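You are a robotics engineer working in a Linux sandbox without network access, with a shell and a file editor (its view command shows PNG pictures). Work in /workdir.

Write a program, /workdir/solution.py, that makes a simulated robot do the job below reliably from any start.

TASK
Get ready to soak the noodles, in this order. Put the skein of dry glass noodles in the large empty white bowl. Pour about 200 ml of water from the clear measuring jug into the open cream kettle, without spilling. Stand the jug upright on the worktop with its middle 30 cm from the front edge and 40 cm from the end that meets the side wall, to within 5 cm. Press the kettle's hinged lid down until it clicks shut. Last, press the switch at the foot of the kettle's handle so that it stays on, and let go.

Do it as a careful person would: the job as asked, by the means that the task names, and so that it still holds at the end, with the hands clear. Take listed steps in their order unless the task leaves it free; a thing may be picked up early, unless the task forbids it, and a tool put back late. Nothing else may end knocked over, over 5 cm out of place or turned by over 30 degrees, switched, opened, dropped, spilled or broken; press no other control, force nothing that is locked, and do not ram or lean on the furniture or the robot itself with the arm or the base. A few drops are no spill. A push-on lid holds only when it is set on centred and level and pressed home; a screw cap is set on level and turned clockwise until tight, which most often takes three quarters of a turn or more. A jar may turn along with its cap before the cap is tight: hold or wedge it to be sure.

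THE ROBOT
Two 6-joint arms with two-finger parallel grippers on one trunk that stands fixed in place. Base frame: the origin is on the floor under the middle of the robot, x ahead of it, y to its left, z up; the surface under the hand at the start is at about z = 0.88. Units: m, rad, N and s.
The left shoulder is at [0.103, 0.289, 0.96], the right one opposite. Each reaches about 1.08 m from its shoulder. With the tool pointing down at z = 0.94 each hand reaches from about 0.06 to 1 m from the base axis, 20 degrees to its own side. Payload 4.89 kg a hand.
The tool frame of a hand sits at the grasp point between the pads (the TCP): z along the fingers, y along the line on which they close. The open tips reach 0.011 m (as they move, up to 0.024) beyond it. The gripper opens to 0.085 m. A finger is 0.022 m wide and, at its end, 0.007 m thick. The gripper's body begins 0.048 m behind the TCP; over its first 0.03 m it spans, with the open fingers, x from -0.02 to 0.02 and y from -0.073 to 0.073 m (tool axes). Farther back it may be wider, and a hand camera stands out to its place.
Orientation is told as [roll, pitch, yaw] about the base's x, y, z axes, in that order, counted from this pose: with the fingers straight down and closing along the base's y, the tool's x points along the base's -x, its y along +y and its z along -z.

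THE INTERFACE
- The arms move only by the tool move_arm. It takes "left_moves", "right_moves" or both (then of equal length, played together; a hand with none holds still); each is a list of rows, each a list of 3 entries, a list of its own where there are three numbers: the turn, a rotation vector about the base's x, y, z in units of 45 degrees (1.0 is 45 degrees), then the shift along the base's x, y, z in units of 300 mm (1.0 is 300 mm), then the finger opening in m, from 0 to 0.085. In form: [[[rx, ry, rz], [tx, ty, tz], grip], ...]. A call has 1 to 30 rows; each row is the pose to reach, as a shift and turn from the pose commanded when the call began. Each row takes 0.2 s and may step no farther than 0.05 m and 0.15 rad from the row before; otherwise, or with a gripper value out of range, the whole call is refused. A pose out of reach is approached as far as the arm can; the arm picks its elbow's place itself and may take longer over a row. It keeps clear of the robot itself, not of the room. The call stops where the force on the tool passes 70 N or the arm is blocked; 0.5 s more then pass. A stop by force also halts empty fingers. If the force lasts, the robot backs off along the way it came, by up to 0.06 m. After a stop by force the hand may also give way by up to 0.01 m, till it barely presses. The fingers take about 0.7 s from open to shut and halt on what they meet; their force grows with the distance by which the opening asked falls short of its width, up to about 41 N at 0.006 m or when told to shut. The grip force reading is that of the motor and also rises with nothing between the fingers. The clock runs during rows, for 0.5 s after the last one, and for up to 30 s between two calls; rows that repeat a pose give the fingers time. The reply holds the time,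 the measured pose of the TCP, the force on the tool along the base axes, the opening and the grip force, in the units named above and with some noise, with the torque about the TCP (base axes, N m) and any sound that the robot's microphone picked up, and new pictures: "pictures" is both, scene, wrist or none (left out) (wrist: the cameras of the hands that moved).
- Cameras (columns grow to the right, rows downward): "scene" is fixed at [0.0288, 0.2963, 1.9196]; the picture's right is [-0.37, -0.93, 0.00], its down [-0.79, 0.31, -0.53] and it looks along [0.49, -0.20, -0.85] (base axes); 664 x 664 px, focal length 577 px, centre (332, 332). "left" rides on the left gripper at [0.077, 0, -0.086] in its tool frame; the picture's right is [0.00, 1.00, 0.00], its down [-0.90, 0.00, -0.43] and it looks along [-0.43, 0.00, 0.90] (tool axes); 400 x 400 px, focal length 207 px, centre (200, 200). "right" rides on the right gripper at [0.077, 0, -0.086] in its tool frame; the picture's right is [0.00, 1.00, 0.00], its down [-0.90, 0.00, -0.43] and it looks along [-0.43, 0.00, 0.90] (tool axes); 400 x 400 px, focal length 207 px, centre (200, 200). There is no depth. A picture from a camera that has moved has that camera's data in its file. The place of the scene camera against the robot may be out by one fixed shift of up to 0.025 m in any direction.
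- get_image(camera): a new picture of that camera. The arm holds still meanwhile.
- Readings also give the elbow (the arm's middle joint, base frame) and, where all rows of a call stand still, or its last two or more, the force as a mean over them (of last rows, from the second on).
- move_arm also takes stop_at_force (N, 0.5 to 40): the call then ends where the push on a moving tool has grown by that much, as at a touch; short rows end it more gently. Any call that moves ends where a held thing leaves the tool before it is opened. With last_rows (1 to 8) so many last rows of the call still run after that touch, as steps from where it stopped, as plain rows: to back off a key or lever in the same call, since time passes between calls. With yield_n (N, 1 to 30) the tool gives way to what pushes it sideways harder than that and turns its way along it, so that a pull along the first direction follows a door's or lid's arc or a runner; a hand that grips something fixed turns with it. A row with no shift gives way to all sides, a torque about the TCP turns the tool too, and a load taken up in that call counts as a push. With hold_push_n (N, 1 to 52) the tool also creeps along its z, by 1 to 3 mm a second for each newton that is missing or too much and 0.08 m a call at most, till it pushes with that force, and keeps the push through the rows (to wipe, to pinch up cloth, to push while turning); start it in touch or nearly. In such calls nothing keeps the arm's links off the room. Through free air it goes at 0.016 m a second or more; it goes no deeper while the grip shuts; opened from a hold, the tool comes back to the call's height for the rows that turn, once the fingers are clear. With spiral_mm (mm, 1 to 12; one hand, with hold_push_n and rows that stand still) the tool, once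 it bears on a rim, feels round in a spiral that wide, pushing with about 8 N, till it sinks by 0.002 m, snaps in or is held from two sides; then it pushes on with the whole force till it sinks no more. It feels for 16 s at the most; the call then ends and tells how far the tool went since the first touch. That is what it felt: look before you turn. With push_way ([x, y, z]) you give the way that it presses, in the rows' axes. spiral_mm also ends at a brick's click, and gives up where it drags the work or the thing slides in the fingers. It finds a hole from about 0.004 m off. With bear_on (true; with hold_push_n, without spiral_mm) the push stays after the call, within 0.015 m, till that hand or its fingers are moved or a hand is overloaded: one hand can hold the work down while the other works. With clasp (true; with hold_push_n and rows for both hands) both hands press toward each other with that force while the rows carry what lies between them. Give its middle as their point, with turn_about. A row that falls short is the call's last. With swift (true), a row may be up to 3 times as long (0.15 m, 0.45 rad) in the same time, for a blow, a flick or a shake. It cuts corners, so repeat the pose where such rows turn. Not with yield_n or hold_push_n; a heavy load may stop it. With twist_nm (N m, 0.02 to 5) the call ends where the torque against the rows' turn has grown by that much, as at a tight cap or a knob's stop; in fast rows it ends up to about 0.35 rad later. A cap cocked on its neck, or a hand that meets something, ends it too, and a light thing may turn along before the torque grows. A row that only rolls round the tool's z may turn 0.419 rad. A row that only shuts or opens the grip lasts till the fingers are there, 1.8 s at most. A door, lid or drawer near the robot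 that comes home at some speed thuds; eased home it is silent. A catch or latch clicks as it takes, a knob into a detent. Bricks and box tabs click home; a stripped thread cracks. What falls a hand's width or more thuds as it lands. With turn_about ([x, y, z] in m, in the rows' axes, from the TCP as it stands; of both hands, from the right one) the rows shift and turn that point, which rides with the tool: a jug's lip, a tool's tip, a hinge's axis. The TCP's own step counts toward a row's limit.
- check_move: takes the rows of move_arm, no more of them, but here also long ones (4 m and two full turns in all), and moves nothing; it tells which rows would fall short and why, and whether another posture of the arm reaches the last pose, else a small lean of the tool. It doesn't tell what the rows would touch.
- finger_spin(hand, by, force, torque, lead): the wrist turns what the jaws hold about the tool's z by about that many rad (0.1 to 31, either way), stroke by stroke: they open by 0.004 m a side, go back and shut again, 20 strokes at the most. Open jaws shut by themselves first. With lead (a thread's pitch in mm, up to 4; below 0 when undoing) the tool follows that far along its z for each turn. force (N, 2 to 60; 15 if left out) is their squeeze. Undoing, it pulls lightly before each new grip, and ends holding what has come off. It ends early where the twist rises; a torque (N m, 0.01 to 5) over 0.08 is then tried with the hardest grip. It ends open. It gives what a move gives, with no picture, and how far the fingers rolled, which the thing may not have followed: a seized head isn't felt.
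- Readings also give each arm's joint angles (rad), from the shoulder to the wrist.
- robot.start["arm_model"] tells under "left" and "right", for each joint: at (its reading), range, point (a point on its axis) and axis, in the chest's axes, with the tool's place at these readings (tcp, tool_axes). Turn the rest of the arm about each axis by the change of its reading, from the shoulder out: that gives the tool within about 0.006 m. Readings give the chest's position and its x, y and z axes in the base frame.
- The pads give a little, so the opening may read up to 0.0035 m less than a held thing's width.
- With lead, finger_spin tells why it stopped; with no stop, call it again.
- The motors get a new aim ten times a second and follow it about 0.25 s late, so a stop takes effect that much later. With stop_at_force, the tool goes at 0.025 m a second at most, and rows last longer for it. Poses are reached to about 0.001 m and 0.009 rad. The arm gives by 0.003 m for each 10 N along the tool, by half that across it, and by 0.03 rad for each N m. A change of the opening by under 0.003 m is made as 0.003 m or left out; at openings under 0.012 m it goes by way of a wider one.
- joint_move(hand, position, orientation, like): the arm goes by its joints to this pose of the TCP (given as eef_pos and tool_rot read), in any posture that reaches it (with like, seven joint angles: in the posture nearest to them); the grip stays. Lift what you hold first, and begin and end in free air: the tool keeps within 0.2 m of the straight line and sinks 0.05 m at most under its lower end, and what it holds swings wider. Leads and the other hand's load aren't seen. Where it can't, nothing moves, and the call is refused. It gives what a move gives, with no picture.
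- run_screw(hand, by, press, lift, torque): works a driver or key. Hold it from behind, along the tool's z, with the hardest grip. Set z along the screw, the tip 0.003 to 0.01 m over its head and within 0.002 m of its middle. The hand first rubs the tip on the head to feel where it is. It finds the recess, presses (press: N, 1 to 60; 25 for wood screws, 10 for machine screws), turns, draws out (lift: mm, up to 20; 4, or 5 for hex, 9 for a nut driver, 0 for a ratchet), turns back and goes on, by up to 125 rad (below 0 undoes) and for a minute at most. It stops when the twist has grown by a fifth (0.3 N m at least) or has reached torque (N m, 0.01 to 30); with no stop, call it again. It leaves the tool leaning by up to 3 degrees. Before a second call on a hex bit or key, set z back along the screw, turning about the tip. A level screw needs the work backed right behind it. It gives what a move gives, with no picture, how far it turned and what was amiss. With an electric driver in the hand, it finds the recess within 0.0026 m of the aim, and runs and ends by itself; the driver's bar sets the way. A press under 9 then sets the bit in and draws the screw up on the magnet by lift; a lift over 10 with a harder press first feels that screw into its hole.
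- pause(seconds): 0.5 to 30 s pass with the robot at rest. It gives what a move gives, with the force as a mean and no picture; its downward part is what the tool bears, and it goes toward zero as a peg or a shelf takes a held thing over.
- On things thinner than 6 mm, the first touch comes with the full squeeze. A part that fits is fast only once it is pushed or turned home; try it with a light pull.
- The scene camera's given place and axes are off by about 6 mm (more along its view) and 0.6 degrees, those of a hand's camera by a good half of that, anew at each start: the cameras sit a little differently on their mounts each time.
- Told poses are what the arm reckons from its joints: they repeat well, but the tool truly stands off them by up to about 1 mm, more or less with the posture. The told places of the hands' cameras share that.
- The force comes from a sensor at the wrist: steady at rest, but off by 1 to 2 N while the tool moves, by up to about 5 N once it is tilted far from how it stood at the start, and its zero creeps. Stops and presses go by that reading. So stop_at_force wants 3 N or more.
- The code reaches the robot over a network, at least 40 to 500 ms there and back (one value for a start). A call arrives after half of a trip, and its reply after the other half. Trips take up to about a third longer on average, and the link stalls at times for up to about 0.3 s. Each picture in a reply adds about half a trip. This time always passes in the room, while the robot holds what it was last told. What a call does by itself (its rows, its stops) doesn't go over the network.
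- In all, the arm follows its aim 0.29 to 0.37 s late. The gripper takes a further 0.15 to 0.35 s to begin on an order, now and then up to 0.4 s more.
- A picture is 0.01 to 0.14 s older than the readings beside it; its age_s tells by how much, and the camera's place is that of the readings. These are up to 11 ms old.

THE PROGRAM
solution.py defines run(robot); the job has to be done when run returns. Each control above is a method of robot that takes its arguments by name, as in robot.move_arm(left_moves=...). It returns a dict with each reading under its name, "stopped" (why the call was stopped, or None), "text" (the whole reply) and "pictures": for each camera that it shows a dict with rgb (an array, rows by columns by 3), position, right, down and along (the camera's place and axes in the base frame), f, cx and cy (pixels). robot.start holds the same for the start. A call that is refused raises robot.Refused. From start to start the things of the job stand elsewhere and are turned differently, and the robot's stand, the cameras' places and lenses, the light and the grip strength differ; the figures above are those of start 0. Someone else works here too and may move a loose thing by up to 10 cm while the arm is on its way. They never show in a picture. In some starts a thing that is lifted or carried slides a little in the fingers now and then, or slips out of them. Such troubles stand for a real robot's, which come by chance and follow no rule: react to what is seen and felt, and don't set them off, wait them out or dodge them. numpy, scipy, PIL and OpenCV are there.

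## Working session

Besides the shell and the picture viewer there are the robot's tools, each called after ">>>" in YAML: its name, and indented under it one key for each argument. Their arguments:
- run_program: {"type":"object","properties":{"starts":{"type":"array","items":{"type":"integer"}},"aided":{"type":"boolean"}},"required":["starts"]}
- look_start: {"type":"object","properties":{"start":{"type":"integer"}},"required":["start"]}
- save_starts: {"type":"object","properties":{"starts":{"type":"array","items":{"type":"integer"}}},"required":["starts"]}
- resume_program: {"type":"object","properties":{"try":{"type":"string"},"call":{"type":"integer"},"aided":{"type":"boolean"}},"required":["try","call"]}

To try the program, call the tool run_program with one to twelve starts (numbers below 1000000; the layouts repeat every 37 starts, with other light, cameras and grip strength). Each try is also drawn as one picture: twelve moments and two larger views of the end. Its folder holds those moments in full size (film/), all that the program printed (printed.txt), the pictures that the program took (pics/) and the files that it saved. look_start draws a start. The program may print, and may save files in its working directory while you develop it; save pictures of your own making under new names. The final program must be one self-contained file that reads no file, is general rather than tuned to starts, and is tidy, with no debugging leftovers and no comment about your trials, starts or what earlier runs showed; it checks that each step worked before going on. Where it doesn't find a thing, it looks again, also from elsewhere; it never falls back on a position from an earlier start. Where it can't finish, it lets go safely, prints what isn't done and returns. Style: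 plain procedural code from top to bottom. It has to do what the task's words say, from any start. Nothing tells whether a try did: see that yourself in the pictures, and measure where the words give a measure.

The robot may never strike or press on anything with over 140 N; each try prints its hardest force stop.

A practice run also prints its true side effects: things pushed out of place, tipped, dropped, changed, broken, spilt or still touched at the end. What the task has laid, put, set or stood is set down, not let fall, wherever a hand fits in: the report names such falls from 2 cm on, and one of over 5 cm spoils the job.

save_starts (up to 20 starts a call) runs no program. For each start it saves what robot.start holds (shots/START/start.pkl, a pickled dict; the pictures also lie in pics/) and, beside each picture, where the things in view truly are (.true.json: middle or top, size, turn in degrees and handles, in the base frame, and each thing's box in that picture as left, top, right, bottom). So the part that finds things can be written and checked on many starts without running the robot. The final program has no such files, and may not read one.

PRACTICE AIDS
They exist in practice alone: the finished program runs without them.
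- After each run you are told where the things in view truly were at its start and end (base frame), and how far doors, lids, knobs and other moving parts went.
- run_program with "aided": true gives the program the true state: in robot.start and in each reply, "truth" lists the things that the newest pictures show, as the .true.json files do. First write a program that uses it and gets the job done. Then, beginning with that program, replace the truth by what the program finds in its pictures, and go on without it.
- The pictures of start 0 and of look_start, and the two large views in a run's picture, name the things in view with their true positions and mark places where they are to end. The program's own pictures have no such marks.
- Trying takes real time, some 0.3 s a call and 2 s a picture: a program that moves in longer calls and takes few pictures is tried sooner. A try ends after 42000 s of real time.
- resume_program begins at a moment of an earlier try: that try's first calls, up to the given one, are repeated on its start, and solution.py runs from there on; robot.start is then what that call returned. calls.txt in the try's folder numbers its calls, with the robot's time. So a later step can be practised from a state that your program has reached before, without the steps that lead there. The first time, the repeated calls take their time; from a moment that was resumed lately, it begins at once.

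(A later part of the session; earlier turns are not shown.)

```bash
cd /workdir && wc -l src/*.py && cat src/a_head.py src/b_see.py
```

```text
  205 src/a_head.py
  102 src/b_see.py
   24 src/b_truth.py
  292 src/c_find.py
  348 src/c_job0.py
  559 src/d_job.py
   17 src/dev_log.py
   41 src/dev_log2.py
 1588 total
"""Get ready to soak the noodles.

Skein into the bowl, 200 ml from the jug into the kettle, jug to its place, lid shut, kettle on.
Lengths are in metres and angles in degrees; places are in the base frame.
"""
import cv2
import numpy as np
from scipy import ndimage, optimize
from scipy.spatial.transform import Rotation

# The job
POUR_ML = 200.0
GOAL_FROM_FRONT, GOAL_FROM_WALL = 0.30, 0.40

# The things (heights are above the worktop)
TOP = 0.88
SKEIN_LENGTH, SKEIN_WIDTH, SKEIN_HEIGHT = 0.100, 0.056, 0.030
BOWL_RADIUS, BOWL_FOOT, BOWL_HEIGHT = 0.0945, 0.035, 0.085
# Jug frame: origin under its axis, x toward the handle, z up.
JUG_FOOT, JUG_RIM, JUG_HEIGHT = 0.050, 0.0595, 0.145
JUG_FLOOR, WATER_RADIUS, JUG_TAPER = 0.003, 0.0483, 0.069
JUG_BAR = 0.094
JUG_LIP = np.array([-0.072, 0.0, 0.141])
# The left hand takes the jug from the front while its handle points this way.
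HANDLE_WAY = 108.0
# Water (ml) that stays in the jug when the hand tilts it so far.
KEEPS_ML = [9, 15, 23, 32, 42, 52, 64, 77, 90, 118, 182, 257, 341, 410, 600, 780]
KEEPS_TILT = [80, 79, 78, 77, 76, 75, 74, 73, 72, 70, 66, 62, 58, 55, 45, 33]
# Kettle frame: origin under its axis, x toward the handle, z up.
KETTLE_RIM = 0.212
LID_HINGE = np.array([0.0617, 0.0, 0.215])
LID_OPEN = 82.0
SWITCH_BEARING, SWITCH_RADIUS, SWITCH_HEIGHT = -60.0, 0.114, 0.042

# The robot
UP = np.array([0.0, 0.0, 1.0])
TOOL_DOWN = np.diag([-1.0, 1.0, -1.0])
CAMERA_IN_TOOL, CAMERA_TILT = np.array([0.077, 0.0, -0.086]), 25.46
# Half of the open hand's outline as its camera sees it: pad, finger link and palm (tool frame).
HAND_OUTLINE = [
    [(0.0101, 0.0500, 0.0094), (0.0101, 0.0420, 0.0094), (-0.0096, 0.0424, 0.0098),
     (-0.0098, 0.0424, -0.0080), (-0.0099, 0.0424, -0.0263)],
    [(0.0198, 0.0300, -0.0486), (0.0206, 0.0200, -0.0603)],
    [(0.0110, 0.0149, -0.0486), (0.0110, 0.0080, -0.0486), (0.0072, 0.0, -0.0486)],
    [(0.0060, 0.0177, -0.0488), (0.0017, 0.0226, -0.0486), (-0.0051, 0.0270, -0.0475)]]
FINGERTIP = 0.024
# The skein is brittle, so the fingers only shut a little under its width.
SKEIN_GRIP = 0.051
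LEAST_OPENING = {"skein": 0.0522, "jug": 0.005}
SHOULDER_HEIGHT, ARM_LENGTH, ARM_OFFSET, WRIST_LINK, HAND_LENGTH = 0.96, 0.817, 0.133, 0.100, 0.242
WRIST_TURN, WRIST_NEAREST = 168.0, 0.225
# Balls (x, y, z, radius in the tool frame) that hold the hand, its camera and its wrist.
HAND_BALLS = np.array([
    (0, 0.042, -0.005, 0.013), (0, -0.042, -0.005, 0.013), (0, 0.052, -0.035, 0.019),
    (0, -0.052, -0.035, 0.019), (0, 0.050, -0.065, 0.024), (0, -0.050, -0.065, 0.024),
    (0, 0, -0.095, 0.045), (0, 0, -0.135, 0.045), (0, 0, -0.185, 0.045), (0, 0, -0.242, 0.06),
    (-0.04, 0, -0.11, 0.028), (0.08, 0, -0.092, 0.028), (0.05, 0, -0.11, 0.02)])


class NotDone(Exception):
    """A step of the job can't be finished."""


class Slipped(Exception):
    """The held thing has left the fingers."""


# ---------------------------------------------------------------- geometry

def turn(axis, angle):
    return Rotation.from_rotvec(np.asarray(axis, float) * np.radians(angle)).as_matrix()


def along(bearing):
    """Level unit vector with this bearing."""
    return np.array([np.cos(np.radians(bearing)), np.sin(np.radians(bearing)), 0.0])


def bearing_of(vector):
    return np.degrees(np.arctan2(vector[1], vector[0]))


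def wrap(angle):
    return (angle + 180.0) % 360.0 - 180.0


def at(place, height=0.0):
    """The point at this height above a place on the worktop."""
    return np.array([place[0], place[1], TOP + height])


def apart(a, b):
    return float(np.hypot(a[0] - b[0], a[1] - b[1]))


def aim(bearing, pitch=90.0):
    """Tool axes for fingers that point along a bearing, pitched down (90 is straight down)."""
    return turn(UP, bearing) @ turn([0, 1, 0], pitch - 90.0) @ TOOL_DOWN


def heading_of(axes):
    return bearing_of(axes[:, 1]) - 90.0


def arm_base(bot, hand):
    return np.array(bot["robot"].start["arm_model"][hand]["point"][0]) + UP * SHOULDER_HEIGHT


def arm_bearing(bot, hand, point, axes):
    """Bearing of the upright plane in which the arm lies at this tool pose."""
    wrist = point - HAND_LENGTH * axes[:, 2] - arm_base(bot, hand)
    offset = np.degrees(np.arcsin(min(1.0, ARM_OFFSET / np.hypot(wrist[0], wrist[1]))))
    return bearing_of(wrist) + (offset if hand == "left" else -offset)


def posture(bot, hand, point, axes):
    """Spare reach, the forearm's end and the last joint's angle at this tool pose."""
    across = along(arm_bearing(bot, hand, point, axes) + 90.0)
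    link = np.cross(axes[:, 2], across)
    link /= np.linalg.norm(link)
    side = 1.0 if hand == "left" else -1.0
    forearm_end = point - HAND_LENGTH * axes[:, 2] - WRIST_LINK * link + side * ARM_OFFSET * across
    spare = ARM_LENGTH - np.linalg.norm(forearm_end - arm_base(bot, hand))
    return spare, forearm_end, np.degrees(np.arctan2(-axes[:, 1] @ link, -axes[:, 0] @ link))


# ---------------------------------------------------------------- motion

def pose(bot, hand):
    reply = bot["reply"]
    axes = Rotation.from_euler("xyz", reply[hand + "_tool_rot"]).as_matrix() @ TOOL_DOWN
    return np.array(reply[hand + "_eef_pos"]), axes


def opening(bot, hand):
    return bot["reply"][hand + "_grip_width"]


def follow(bot, hand, poses, **options):
    """Play tool poses, one a row. Tells whether they all ran."""
    for first in range(0, len(poses), 30):
        here, axes = pose(bot, hand)
        rows = [[(Rotation.from_matrix(a @ axes.T).as_rotvec() / (np.pi / 4)).tolist(),
                 ((p - here) / 0.3).tolist(), bot["grip"][hand]] for p, a in poses[first:first + 30]]
        bot["reply"] = bot["robot"].move_arm(**{hand + "_moves": rows}, pictures="none", **options)
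        bot["heard"] += str(bot["reply"].get("heard") or "")
        log(bot, hand)  # DEV
        if bot["held"] and opening(bot, hand) < LEAST_OPENING[bot["held"]]:
            bot["held"] = None
            raise Slipped()
        if bot["reply"]["stopped"]:
            return False
    return True


def move(bot, hand, point, axes=None, step=0.035, swing=6.0, gentle=False, **options):
    """Go straight to a pose, turning the way that the wrist allows. Tells whether it got there."""
    here, now = pose(bot, hand)
    point = np.asarray(point, float)
    axes = now if axes is None else axes
    ends = [arm_bearing(bot, hand, p, a) for p, a in ((here, now), (point, axes))]
    spin = (ends[1] + wrap(heading_of(axes) - ends[1])) - (ends[0] + wrap(heading_of(now) - ends[0]))
    tip = Rotation.from_matrix(turn(UP, -spin) @ axes @ now.T).as_rotvec(degrees=True)
    rows = max(1.0, np.linalg.norm(point - here) / step, np.hypot(spin, np.linalg.norm(tip)) / swing)
    count = int(np.ceil(rows * (1.6 if gentle else 1.0)))
    shares = np.arange(1, count + 1) / count
    if gentle:
        shares = (1 - np.cos(np.pi * shares)) / 2
    poses = [(here + s * (point - here), turn(UP, s * spin) @ turn(tip, s) @ now) for s in shares]
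    return follow(bot, hand, poses, **options) and np.linalg.norm(pose(bot, hand)[0] - point) < 0.008


def go(bot, hand, point, axes=None, **options):
    """A move through free air, which has to arrive."""
    if not (move(bot, hand, point, axes, **options) or move(bot, hand, point, axes, **options)):
        raise NotDone("the %s hand can't get to %s" % (hand, np.round(point, 3)))


def shift(bot, hand, by, **options):
    return move(bot, hand, pose(bot, hand)[0] + by, **options)


def rise(bot, hand, height):
    """Go up until the tool is at least this high above the worktop, drawing in where reach is short."""
    here, axes = pose(bot, hand)
    if here[2] < TOP + height - 0.005:
        short = max(0.0, 0.03 - posture(bot, hand, at(here, height), axes)[0])
        move(bot, hand, at(here, height) + 1.3 * short * along(bearing_of(arm_base(bot, hand) - here)))


def set_grip(bot, hand, width):
    bot["grip"][hand] = float(np.clip(width, 0.0, 0.085))
    rows = [[[0, 0, 0], [0, 0, 0], bot["grip"][hand]]] * 3
    bot["reply"] = bot["robot"].move_arm(**{hand + "_moves": rows}, pictures="none")
    log(bot, hand)  # DEV
    return opening(bot, hand)


def park(bot, hand):
    """Take a hand up and out of the other one's way."""
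    rise(bot, hand, 0.30)
    if hand == "left":
        go(bot, hand, [0.50, 0.34, 1.54], aim(0, 30))
    else:
        go(bot, hand, [0.28, -0.62, 1.30], aim(0))

# ---------------------------------------------------------------- pictures

def study(picture, mount=(0.0, 0.0, 0.0, 0.0), grip=0.085):
    """A hand camera's picture with its edge maps; mount is the camera's shift and roll on its seat."""
    axes = np.column_stack([picture["right"], picture["down"], picture["along"]])
    light = np.log(picture["rgb"].astype(np.float32) + 12.0)
    smooth = cv2.GaussianBlur(light, (0, 0), 0.9)
    across, down = (cv2.Scharr(smooth, cv2.CV_32F, x, 1 - x) / 32 for x in (1, 0))
    energy = (across ** 2 + down ** 2).mean(axis=2)
    floor = 3 * np.percentile(energy[:220], 30) + 1e-5
    # Edge directions as doubled angles: both sides of a thin line agree and a jumble cancels out.
    edges = np.dstack([(across ** 2 - down ** 2).mean(axis=2), 2 * (across * down).mean(axis=2)])
    edges /= (cv2.GaussianBlur(energy, (0, 0), 2.5) + floor)[..., None]
    row, column = np.indices(energy.shape)
    aside = np.abs(column - picture["cx"]) - 900 * grip
    fingers = (row > 218 + 0.7 * np.maximum(0, aside - 25)) & (aside > -14 + 0.3 * np.clip(row - 262, 0, 50))
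    return {"eye": np.array(picture["position"]) + axes @ mount[:3], "axes": axes @ turn(UP, mount[3]),
            "f": picture["f"], "centre": np.array([picture["cx"], picture["cy"]]) - 0.5,
            "rgb": picture["rgb"], "light": smooth,  # DEV
            "bright": smooth.mean(axis=2), "pink": smooth[..., 0] - smooth[..., 1],
            "cool": smooth[..., 1:].mean(axis=2) - smooth[..., 0],
            "rough": np.minimum(np.log1p(cv2.GaussianBlur(energy, (0, 0), 1.2) / floor), 3.0),
            "seen": (~fingers & (row < 335)).astype(np.float32),
            "edges": {blur: cv2.GaussianBlur(edges, (0, 0), blur) for blur in (0.3, 1.2, 2.5)}}


def pixels(view, points):
    local = (points - view["eye"]).astype(np.float32) @ view["axes"].astype(np.float32)
    return view["f"] * local[..., :2] / np.maximum(local[..., 2:], 1e-3) + view["centre"].astype(np.float32)


def sample(image, where):
    """Values of an image at pixel places (candidates by points by 2); zero off the image."""
    where = np.clip(where, -9, 999).astype(np.float32)
    return np.concatenate([cv2.remap(image, where[i:i + 30000], None, cv2.INTER_LINEAR)
                           for i in range(0, len(where), 30000)])


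def ring(radius, height, count=32, first=0.0, last=360.0, narrow=1.0):
    """Strokes (middle and a point just ahead) along a level circle or oval."""
    angles = np.radians(first + (last - first) * (np.arange(count) + 0.5) / count)[:, None] + [0.0, 0.01]
    return np.stack([radius * np.cos(angles), narrow * radius * np.sin(angles), height + 0 * angles], axis=-1)


def line(start, end, count=8):
    """Strokes along a straight line."""
    shares = ((np.arange(count) + 0.5) / count)[:, None] + [0.0, 0.01]
    return np.asarray(start, float) + shares[..., None] * (np.asarray(end, float) - start)


def set_out(points, spots):
    """Points of a thing's own frame, for the thing standing at each of the spots (x, y, yaw)."""
    spots = np.asarray(spots, np.float32).reshape((len(spots),) + (1,) * (points.ndim - 1) + (-1,))
    cos, sin = np.cos(np.radians(spots[..., 2])), np.sin(np.radians(spots[..., 2]))
    x, y, z = np.moveaxis(points.astype(np.float32), -1, 0)
    return np.stack([spots[..., 0] + cos * x - sin * y, spots[..., 1] + sin * x + cos * y,
                     TOP + z + 0 * cos], axis=-1)


def agreement(view, strokes, blur):
    """For each candidate's strokes: the picture's edge strength along them, and the share in sight."""
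    ends = pixels(view, strokes)
    way = ends[:, :, 1] - ends[:, :, 0]
    edges, seen = sample(view["edges"][blur], ends[:, :, 0]), sample(view["seen"], ends[:, :, 0])
    x, y = way[..., 0], way[..., 1]
    fit = (edges[..., 0] * (y * y - x * x) - edges[..., 1] * 2 * x * y) / (x * x + y * y + 1e-12)
    return (fit * seen).mean(axis=1), seen.mean(axis=1)


def lattice(*ranges):
    return np.stack(np.meshgrid(*ranges, indexing="ij"), axis=-1).reshape(-1, len(ranges))


def home_in(score, guess, steps):
    """Climb score(candidates, blur) from a guess, on ever finer grids and ever sharper edges."""
    best = np.array(guess, float)
    offsets = lattice(*[np.arange(-2, 3) * step if step else [0.0] for step in steps])
    for scale, blur in ((1.0, 2.5), (0.5, 1.2), (0.25, 1.2), (0.12, 0.3), (0.05, 0.3)):
        merits = score(best + scale * offsets, blur)
        best = best + scale * offsets[np.argmax(merits)]
    return best, float(merits.max())


def find_mount(picture):
    """How the hand camera sits on its seat, from where it sees the open fingers and the palm."""
    tilt = np.radians(CAMERA_TILT)
    axes = np.array([[0, -np.cos(tilt), -np.sin(tilt)], [1, 0, 0], [0, -np.sin(tilt), np.cos(tilt)]])
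    outline = np.concatenate([line(np.multiply(a, (1, side, 1)), np.multiply(b, (1, side, 1)), 6)
                              for side in (-1, 1) for run in HAND_OUTLINE for a, b in zip(run, run[1:])])
    outline = (outline - CAMERA_IN_TOOL) @ axes
    view = study(dict(picture, position=np.zeros(3), right=(1, 0, 0), down=(0, 1, 0), along=(0, 0, 1)))
    view["seen"][:] = 1.0

    def score(mounts, blur):
        rolls = Rotation.from_rotvec(mounts[:, 3:] * UP, degrees=True).as_matrix()
        return agreement(view, np.einsum("mnsi,mij->mnsj", outline - mounts[:, None, None, :3], rolls), blur)[0]

    span = np.linspace(-0.008, 0.008, 17)
    mounts = lattice(span, span, 1.5 * span[::2], [0.0])
    mount, merit = home_in(score, mounts[np.argmax(score(mounts, 2.5))], (0.0008, 0.0008, 0.0012, 0.3))
    return mount if merit > 1.2 else np.zeros(4)
```

```bash
cd /workdir && cat src/c_find.py
```

```text
# ---------------------------------------------------------------- finding things

def facing(view, spots, aside=0.0):
    """The spots, each turned toward the camera and on by an angle."""
    to_eye = view["eye"][:2] - spots[:, :2]
    return np.column_stack([spots[:, :2], np.degrees(np.arctan2(to_eye[:, 1], to_eye[:, 0])) + aside])


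def flanks(view, spots, low, high):
    """The two sides of an upright cone, given by two points (radius, height) of its wall."""
    radius = low[0] + (high[0] - low[0]) * (view["eye"][2] - TOP - low[1]) / (high[1] - low[1])
    distance = np.linalg.norm(view["eye"][:2] - spots[:, :2], axis=1) + 1e-6
    aside = np.degrees(np.arccos(np.clip(radius / distance, -1, 1)))
    wall = line((low[0], 0, low[1]), (high[0], 0, high[1]), 10)
    return np.concatenate([set_out(wall, facing(view, spots, side * aside)) for side in (-1, 1)], axis=1)


def mirrored(*corners, count=4):
    """Strokes along a run of corners and along its mirror image across the thing's x."""
    return np.concatenate([line(np.multiply(a, (1, side, 1)), np.multiply(b, (1, side, 1)), count)
                           for side in (-1, 1) for a, b in zip(corners, corners[1:])])


def middling(view, image, points, share=0.5):
    """For each candidate, the median (or another quantile) of an image over its points."""
    where = np.clip(pixels(view, points), 0, np.array(image.shape[1::-1]) - 1)
    return np.sort(sample(image, where), axis=1)[:, int(share * points.shape[1])]


def pooled(views, judge):
    """One score over several views from judge(view, spots, blur), which gives merit and share in sight."""
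    def score(spots, blur):
        merit, sight = np.sum([judge(view, spots, blur) for view in views], axis=0)
        return merit / np.maximum(sight, 0.75)
    return score


def worktop_spots(room, near, step):
    """Spots (x, y, 0) all over the worktop's free front part, or round a place where a thing was."""
    corner = room["corner"]["place"]
    xs, ys = np.arange(0.01, 0.50, step) + corner[0], corner[1] - np.arange(0.03, 1.25, step)
    spots = lattice(xs, ys, [0.0])
    return spots if near is None else spots[np.linalg.norm(spots[:, :2] - near, axis=1) < 0.15]


def peaks(spots, merits, count, spacing=0.03):
    """The best few spots, no two of them close together."""
    merits, chosen = merits.copy(), []
    for _ in range(count):
        chosen.append(spots[np.argmax(merits)])
        merits[np.linalg.norm(spots[:, :2] - chosen[-1][:2], axis=1) < spacing] = -np.inf
    return chosen


def best_of(fits, least, name):
    spot, merit = max(fits, key=lambda fit: fit[1])
    FITS[name] = sorted(fits, key=lambda fit: -fit[1])  # DEV
    return {"place": spot[:2], "yaw": float(wrap(spot[2]))} if merit > least else None


def find_corner(views):
    """Where the worktop's front edge meets the side wall; yaw is the way into the worktop."""
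    def front(view, spots, blur):
        fit, sight = agreement(view, set_out(line((0, -0.35, 0), (0, 0.45, 0), 60), spots), blur)
        bright = [middling(view, view["bright"], set_out(line((x, -0.35, 0), (x, 0.45, 0), 20)[:, 0], spots))
                  for x in (0.015, -0.015)]
        return fit * np.clip(bright[0] - bright[1], 0, 1), sight

    spots = lattice(np.arange(0.1, 0.6, 0.004), [0.0], np.arange(-10, 10.1, 1.0))
    score = pooled(views, front)
    edge, merit = home_in(score, spots[np.argmax(score(spots, 2.5))], (0.003, 0, 0.5))
    if merit < 0.8:
        return None
    ahead, left = along(edge[2])[:2], along(edge[2] + 90)[:2]

    def side(view, spots, blur):
        fit, sight = agreement(view, set_out(line((0.01, 0, 0), (0.40, 0, 0), 60), spots), blur)
        before, after = (agreement(view, set_out(line((0, y, 0), (0, y + 0.06, 0)), spots), blur)[0]
                         for y in (-0.065, 0.005))
        return fit + 0.4 * sight * (before - after), sight

    places = edge[:2] + np.arange(0.3, 1.0, 0.001)[:, None] * left
    spots = np.column_stack([places, np.full(len(places), edge[2])])
    merits = pooled(views, side)(spots, 1.2)
    return best_of([(s, merits[np.argmin(abs(spots - s).sum(1))]) for s in peaks(spots, merits, 3, 0.02)], 0.5, "corner")


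def find_bowl(views, room, near=None):
    """A round rim of the bowl's size, whiter within than the worktop round it."""
    rim = ring(BOWL_RADIUS, BOWL_HEIGHT, 40)
    within, without = ring(0.08, BOWL_HEIGHT, 16)[:, 0], ring(0.11, BOWL_HEIGHT, 16)[:, 0]

    def judge(view, spots, blur):
        fit, sight = agreement(view, set_out(rim, spots), blur)
        inner, outer = (middling(view, view["bright"], set_out(p, spots), 0.4) for p in (within, without))
        return fit * np.clip((inner - outer + 0.1) / 0.15, 0, 1), sight

    score, spots = pooled(views, judge), worktop_spots(room, near, 0.006)
    starts = peaks(spots, score(spots, 2.5), 3)
    return best_of([home_in(score, spot, (0.003, 0.003, 0)) for spot in starts], 1.0 if near is None else 0.7, "bowl")


def find_skein(views, room, near=None, height=0.0):
    """An oval of strands that run round it, coloured like the smooth ground about it."""
    outlines = ring(0.0485, height + 0.017, 40, narrow=0.55), ring(0.029, height + 0.022, 24, narrow=0.28)
    slit = line((-0.022, 0, height + 0.02), (0.022, 0, height + 0.02), 10)[:, 0]
    disc = np.concatenate([ring(r, height + 0.02, 10)[:, 0] for r in (0.008, 0.016, 0.024)])
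    beyond = ring(0.068, height + 0.015, 20)[:, 0]
    body = np.concatenate([ring(r, height + 0.024, 16, narrow=n)[:, 0] for r, n in ((0.037, 0.44), (0.044, 0.52))])
    ground = ring(0.066, height + 0.015, 24, narrow=0.68)[:, 0]

    def pale(view, spots, inner, outer):
        """1 where a patch has one colour, much the same as the ground's, down to 0 where it hasn't."""
        inner, outer = set_out(inner, spots), set_out(outer, spots)
        cool, bright = (np.sort(sample(view[key], pixels(view, inner)), axis=1) for key in ("cool", "bright"))
        middle = inner.shape[1] // 2
        odd = np.max([(cool[:, -3] - cool[:, 2]) / 0.12, (bright[:, -3] - bright[:, 4]) / 0.9,
                      np.abs(cool[:, middle] - middling(view, view["cool"], outer)) / 0.10,
                      (np.percentile(view["bright"][:220], 60) - bright[:, middle]) / 1.2], axis=0)
        return np.clip(2.5 - 2 * odd, 0, 1)

    def roughly(view, spots, blur):
        inner = middling(view, view["rough"], set_out(disc, spots), 0.25)
        outer = middling(view, view["rough"], set_out(beyond, spots), 0.6)
        sight = sample(view["seen"], pixels(view, set_out(disc, spots))).mean(axis=1)
        return sight * (np.minimum(inner, 2.0) - outer) * pale(view, spots, disc, beyond), sight

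    def judge(view, spots, blur):
        (outside, sight), (inside, _) = (agreement(view, set_out(strokes, spots), blur) for strokes in outlines)
        rough = [np.minimum(sample(view["rough"], pixels(view, set_out(p, spots))), 1.5).mean(axis=1)
                 for p in (body, ground)]
        shade = [middling(view, view["bright"], set_out(p, spots)) for p in (body, slit)]
        merit = np.sqrt(np.maximum(outside, 0) * np.maximum(inside, 0))
        merit += sight * (0.5 * (rough[0] - rough[1]) + np.clip(2 * (shade[0] - shade[1]), -0.3, 0.3))
        return merit * pale(view, spots, body, ground), sight

    score, spots = pooled(views, judge), worktop_spots(room, near, 0.006)
    fits = []
    for spot in peaks(spots, pooled(views, roughly)(spots, None), 5):
        close = spot + lattice(np.arange(-4, 5) * 0.004, np.arange(-4, 5) * 0.004, np.arange(0, 180, 12))
        fits.append(home_in(score, close[np.argmax(score(close, 1.2))], (0.002, 0.002, 4)))
    return best_of(fits, 1.2 if near is None else 1.0, "skein")


def water_rings(spots, levels, count=48):
    """The edge of the water in a jug at each spot, for a level of its own."""
    radii = WATER_RADIUS + JUG_TAPER * levels
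    strokes = ring(1.0, 0.0, count) * radii[:, None, None, None]
    return strokes + np.column_stack([spots[:, :2], TOP + levels])[:, None, None]


def find_jug(views, room, near=None):
    """A disc of blue-green water under a clear rim; yaw is the way that the handle points."""
    level = room["level"]
    disc, beyond = ring(0.032, level, 12)[:, 0], ring(0.085, level, 16)[:, 0]
    rim = ring(JUG_RIM, JUG_HEIGHT, 40, -140, 140)
    spout = mirrored((-0.046, 0.038, JUG_HEIGHT), (-0.070, 0.006, 0.142), count=6)
    handle = np.concatenate([mirrored((0.064, 0.011, 0.134), (0.088, 0.011, 0.133), count=6),
                             mirrored((0.096, 0.011, 0.125), (0.094, 0.011, 0.03), count=8),
                             line((0.100, -0.009, 0.12), (0.100, 0.009, 0.12), 4)])

    def tint(view, spots):
        inner, outer = (middling(view, view["cool"], set_out(p, spots)) for p in (disc, beyond))
        dull = middling(view, view["bright"], set_out(disc, spots)) - np.median(view["bright"][:220])
        return np.clip((inner - outer) / 0.08, 0, 1) * (dull > -0.8)

    def body(view, spots, blur):
        water, sight = agreement(view, water_rings(spots, spots[:, 3]), blur)
        glass = np.concatenate([set_out(ring(JUG_RIM, JUG_HEIGHT, 30), spots),
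                                flanks(view, spots, (JUG_FOOT + 0.001, 0.01), (JUG_RIM - 0.001, 0.13))], axis=1)
        return (water + agreement(view, glass, blur)[0]) / 2 * tint(view, spots), sight

    def ends(view, spots, blur):
        fit, sight = agreement(view, set_out(handle, spots), blur)
        return fit + 0.5 * agreement(view, set_out(spout, spots), blur)[0], sight

    def whole(view, spots, blur):
        water, sight = agreement(view, water_rings(spots, spots[:, 3]), blur)
        glass = agreement(view, set_out(rim, spots), blur)[0]
        return (water + glass + 0.5 * ends(view, spots, blur)[0]) / 2.5, sight

    spots = worktop_spots(room, near, 0.005)
    spots = np.column_stack([spots, np.full(len(spots), level)])
    score = pooled(views, body)
    fits = [home_in(score, spot, (0.002, 0.002, 0, 0.005)) for spot in peaks(spots, score(spots, 2.5), 3)]
    if not best_of(fits, 0.6, "jug"):
        return None
    turns = max(fits, key=lambda fit: fit[1])[0] + lattice([0], [0], np.arange(0, 360, 2), [0])
    merits = pooled(views, ends)(turns, 1.2)
    YAWS[:] = [turns[:, 2], merits]  # DEV
    spot, merit = home_in(pooled(views, whole), turns[np.argmax(merits)], (0.0007, 0.0007, 1.0, 0.001))
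    FITS["jug"] = [(spot, merit)] + FITS["jug"]  # DEV
    return {"place": spot[:2], "yaw": float(wrap(spot[2]))}


def find_level(view, jug):
    """The jug's place and water level in a low side view; the edge of its floor is the reference."""
    floor = ring(WATER_RADIUS, JUG_FLOOR, 24, -55, 55)

    def glass(spots, blur):
        sides = flanks(view, spots, (JUG_FOOT + 0.001, 0.005), (JUG_FOOT + 0.006, 0.08))
        return (agreement(view, set_out(floor, facing(view, spots)), blur)[0] + agreement(view, sides, blur)[0]) / 2

    def water(spots, blur):
        # The tint ends at the surface's far edge.
        far = facing(view, spots, 180.0)
        below, above = (middling(view, view["cool"], set_out(ring(WATER_RADIUS, rise, 9, -40, 40)[:, 0], far)
                                 + np.outer(spots[:, 3], UP)[:, None]) for rise in (-0.003, 0.005))
        return agreement(view, water_rings(spots, spots[:, 3]), blur)[0] + np.clip(5 * (below - above), -0.3, 0.3)

    def score(spots, blur):
        return (glass(spots, blur) + water(spots, blur)) / 2

    span = np.arange(-5, 6) * 0.0015
    spots = np.append(jug["place"], [0, 0]) + lattice(span, span, [0], np.arange(0.004, 0.075, 0.001))
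    spot, merit = home_in(score, spots[np.argmax(score(spots, 1.2))], (0.0005, 0.0005, 0, 0.0005))
    FITS["level"] = [(spot, merit), glass(spot[None], 0.3), water(spot[None], 0.3)]  # DEV
    return dict(jug, place=spot[:2], level=spot[3]) if merit > 1.0 else None


def millilitres(level):
    radii = WATER_RADIUS + JUG_TAPER * np.array([JUG_FLOOR, level])
    return 1e6 * np.pi * (radii[1] ** 3 - radii[0] ** 3) / (3 * JUG_TAPER)


def level_of(water):
    levels = np.linspace(JUG_FLOOR, JUG_HEIGHT, 30)
    return float(np.interp(water, [millilitres(level) for level in levels], levels))


def bowl_holds_skein(view, bowl):
    """Whether the middle of the bowl shows the skein's strands rather than smooth china."""
    middle = np.concatenate([ring(radius, 0.05, 24)[:, 0] for radius in np.arange(0.006, 0.05, 0.004)])
    rough = sample(view["rough"], pixels(view, set_out(middle, [np.append(bowl["place"], 0)])))
    FITS["inbowl"] = np.mean(rough > 1.0), np.mean(rough)  # DEV
    return np.mean(rough > 1.0) > 0.4


def kettle_wall(bearing, height):
    return (0.0835 - 0.101 * height) * along(bearing) + UP * height


def find_kettle(views, room, near=None):
    """A pale tapered body on a black base; yaw is the way that the handle points."""
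    feet = np.concatenate([ring(0.091, 0.002, 20, -70, 70), ring(0.0808, 0.0317, 20, -70, 70)])
    black, cream = ring(0.087, 0.016, 10, -60, 60)[:, 0], ring(0.078, 0.048, 10, -60, 60)[:, 0]
    window = [kettle_wall(*corner) for corner in ((-111, 0.050), (-111, 0.160), (-92, 0.160), (-92, 0.050))]
    paddle = mirrored((0.103, 0.012, 0.037), (0.1266, 0.012, 0.037), (0.1266, 0.0, 0.037), count=3)
    parts = np.concatenate([line(a, b) for a, b in zip(window, np.roll(window, 1, axis=0))] + [
        paddle @ turn(UP, -SWITCH_BEARING), line((0.117, 0, 0.08), (0.111, 0, 0.17)),
        line((0.140, 0, 0.08), (0.136, 0, 0.17)), mirrored((-0.045, 0.031, 0.209), (-0.074, 0.004, 0.211))])
    trim = [line(*ends)[:, 0] for ends in (
        (kettle_wall(-96, 0.07), kettle_wall(-96, 0.15)), ((0.128, 0, 0.08), (0.125, 0, 0.15)),
        [radius * along(SWITCH_BEARING) + UP * 0.037 for radius in (0.105, 0.122)])]

    def body(view, spots, blur):
        turned = facing(view, spots)
        outline = np.concatenate([set_out(feet, turned), flanks(view, spots, (0.0795, 0.04), (0.0643, 0.19)),
                                  set_out(ring(0.0545, 0.209, 20), turned)], axis=1)
        fit, sight = agreement(view, outline, blur)
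        dark, pale = (middling(view, view["bright"], set_out(p, turned)) for p in (black, cream))
        return fit * np.clip((pale - dark) / 0.7, 0, 1), sight

    def whole(view, spots, blur):
        fit, sight = body(view, spots, blur)
        pale = middling(view, view["bright"], set_out(cream, facing(view, spots)))
        dark = np.mean([np.clip(pale - middling(view, view["bright"], set_out(p, spots)), 0, 1) for p in trim], axis=0)
        return (fit + dark * agreement(view, set_out(parts, spots), blur)[0]) / 2, sight

    corner = room["corner"]["place"]
    spots = lattice(corner[0] + np.arange(0.1, 0.85, 0.007), corner[1] - np.arange(0.08, 1.0, 0.007), [0.0])
    if near is not None:
        spots = spots[np.linalg.norm(spots[:, :2] - near, axis=1) < 0.15]
    fits = []
    for spot in peaks(spots, pooled(views, body)(spots, 2.5), 2):
        turns = home_in(pooled(views, body), spot, (0.003, 0.003, 0))[0] + lattice([0], [0], np.arange(0, 360, 2))
        score = pooled(views, whole)
        fits.append(home_in(score, turns[np.argmax(score(turns, 1.2))], (0.001, 0.001, 1.0)))
    return best_of(fits, 0.7, "kettle")


def lamp_is_lit(view, paddle):
    """Whether a spot on the black switch outshines the worktop."""
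    points = paddle + lattice(*[np.arange(-0.008, 0.0081, 0.001)] * 2, [-0.01])
    FITS["lamp"] = sample(view["bright"], pixels(view, points[None])).max() - np.median(view["bright"][:220])  # DEV
    return sample(view["bright"], pixels(view, points[None])).max() > np.median(view["bright"][:220]) + 0.2


FINDERS = {"bowl": find_bowl, "jug": find_jug, "skein": find_skein, "kettle": find_kettle}
FITS, YAWS = {}, []  # DEV
```

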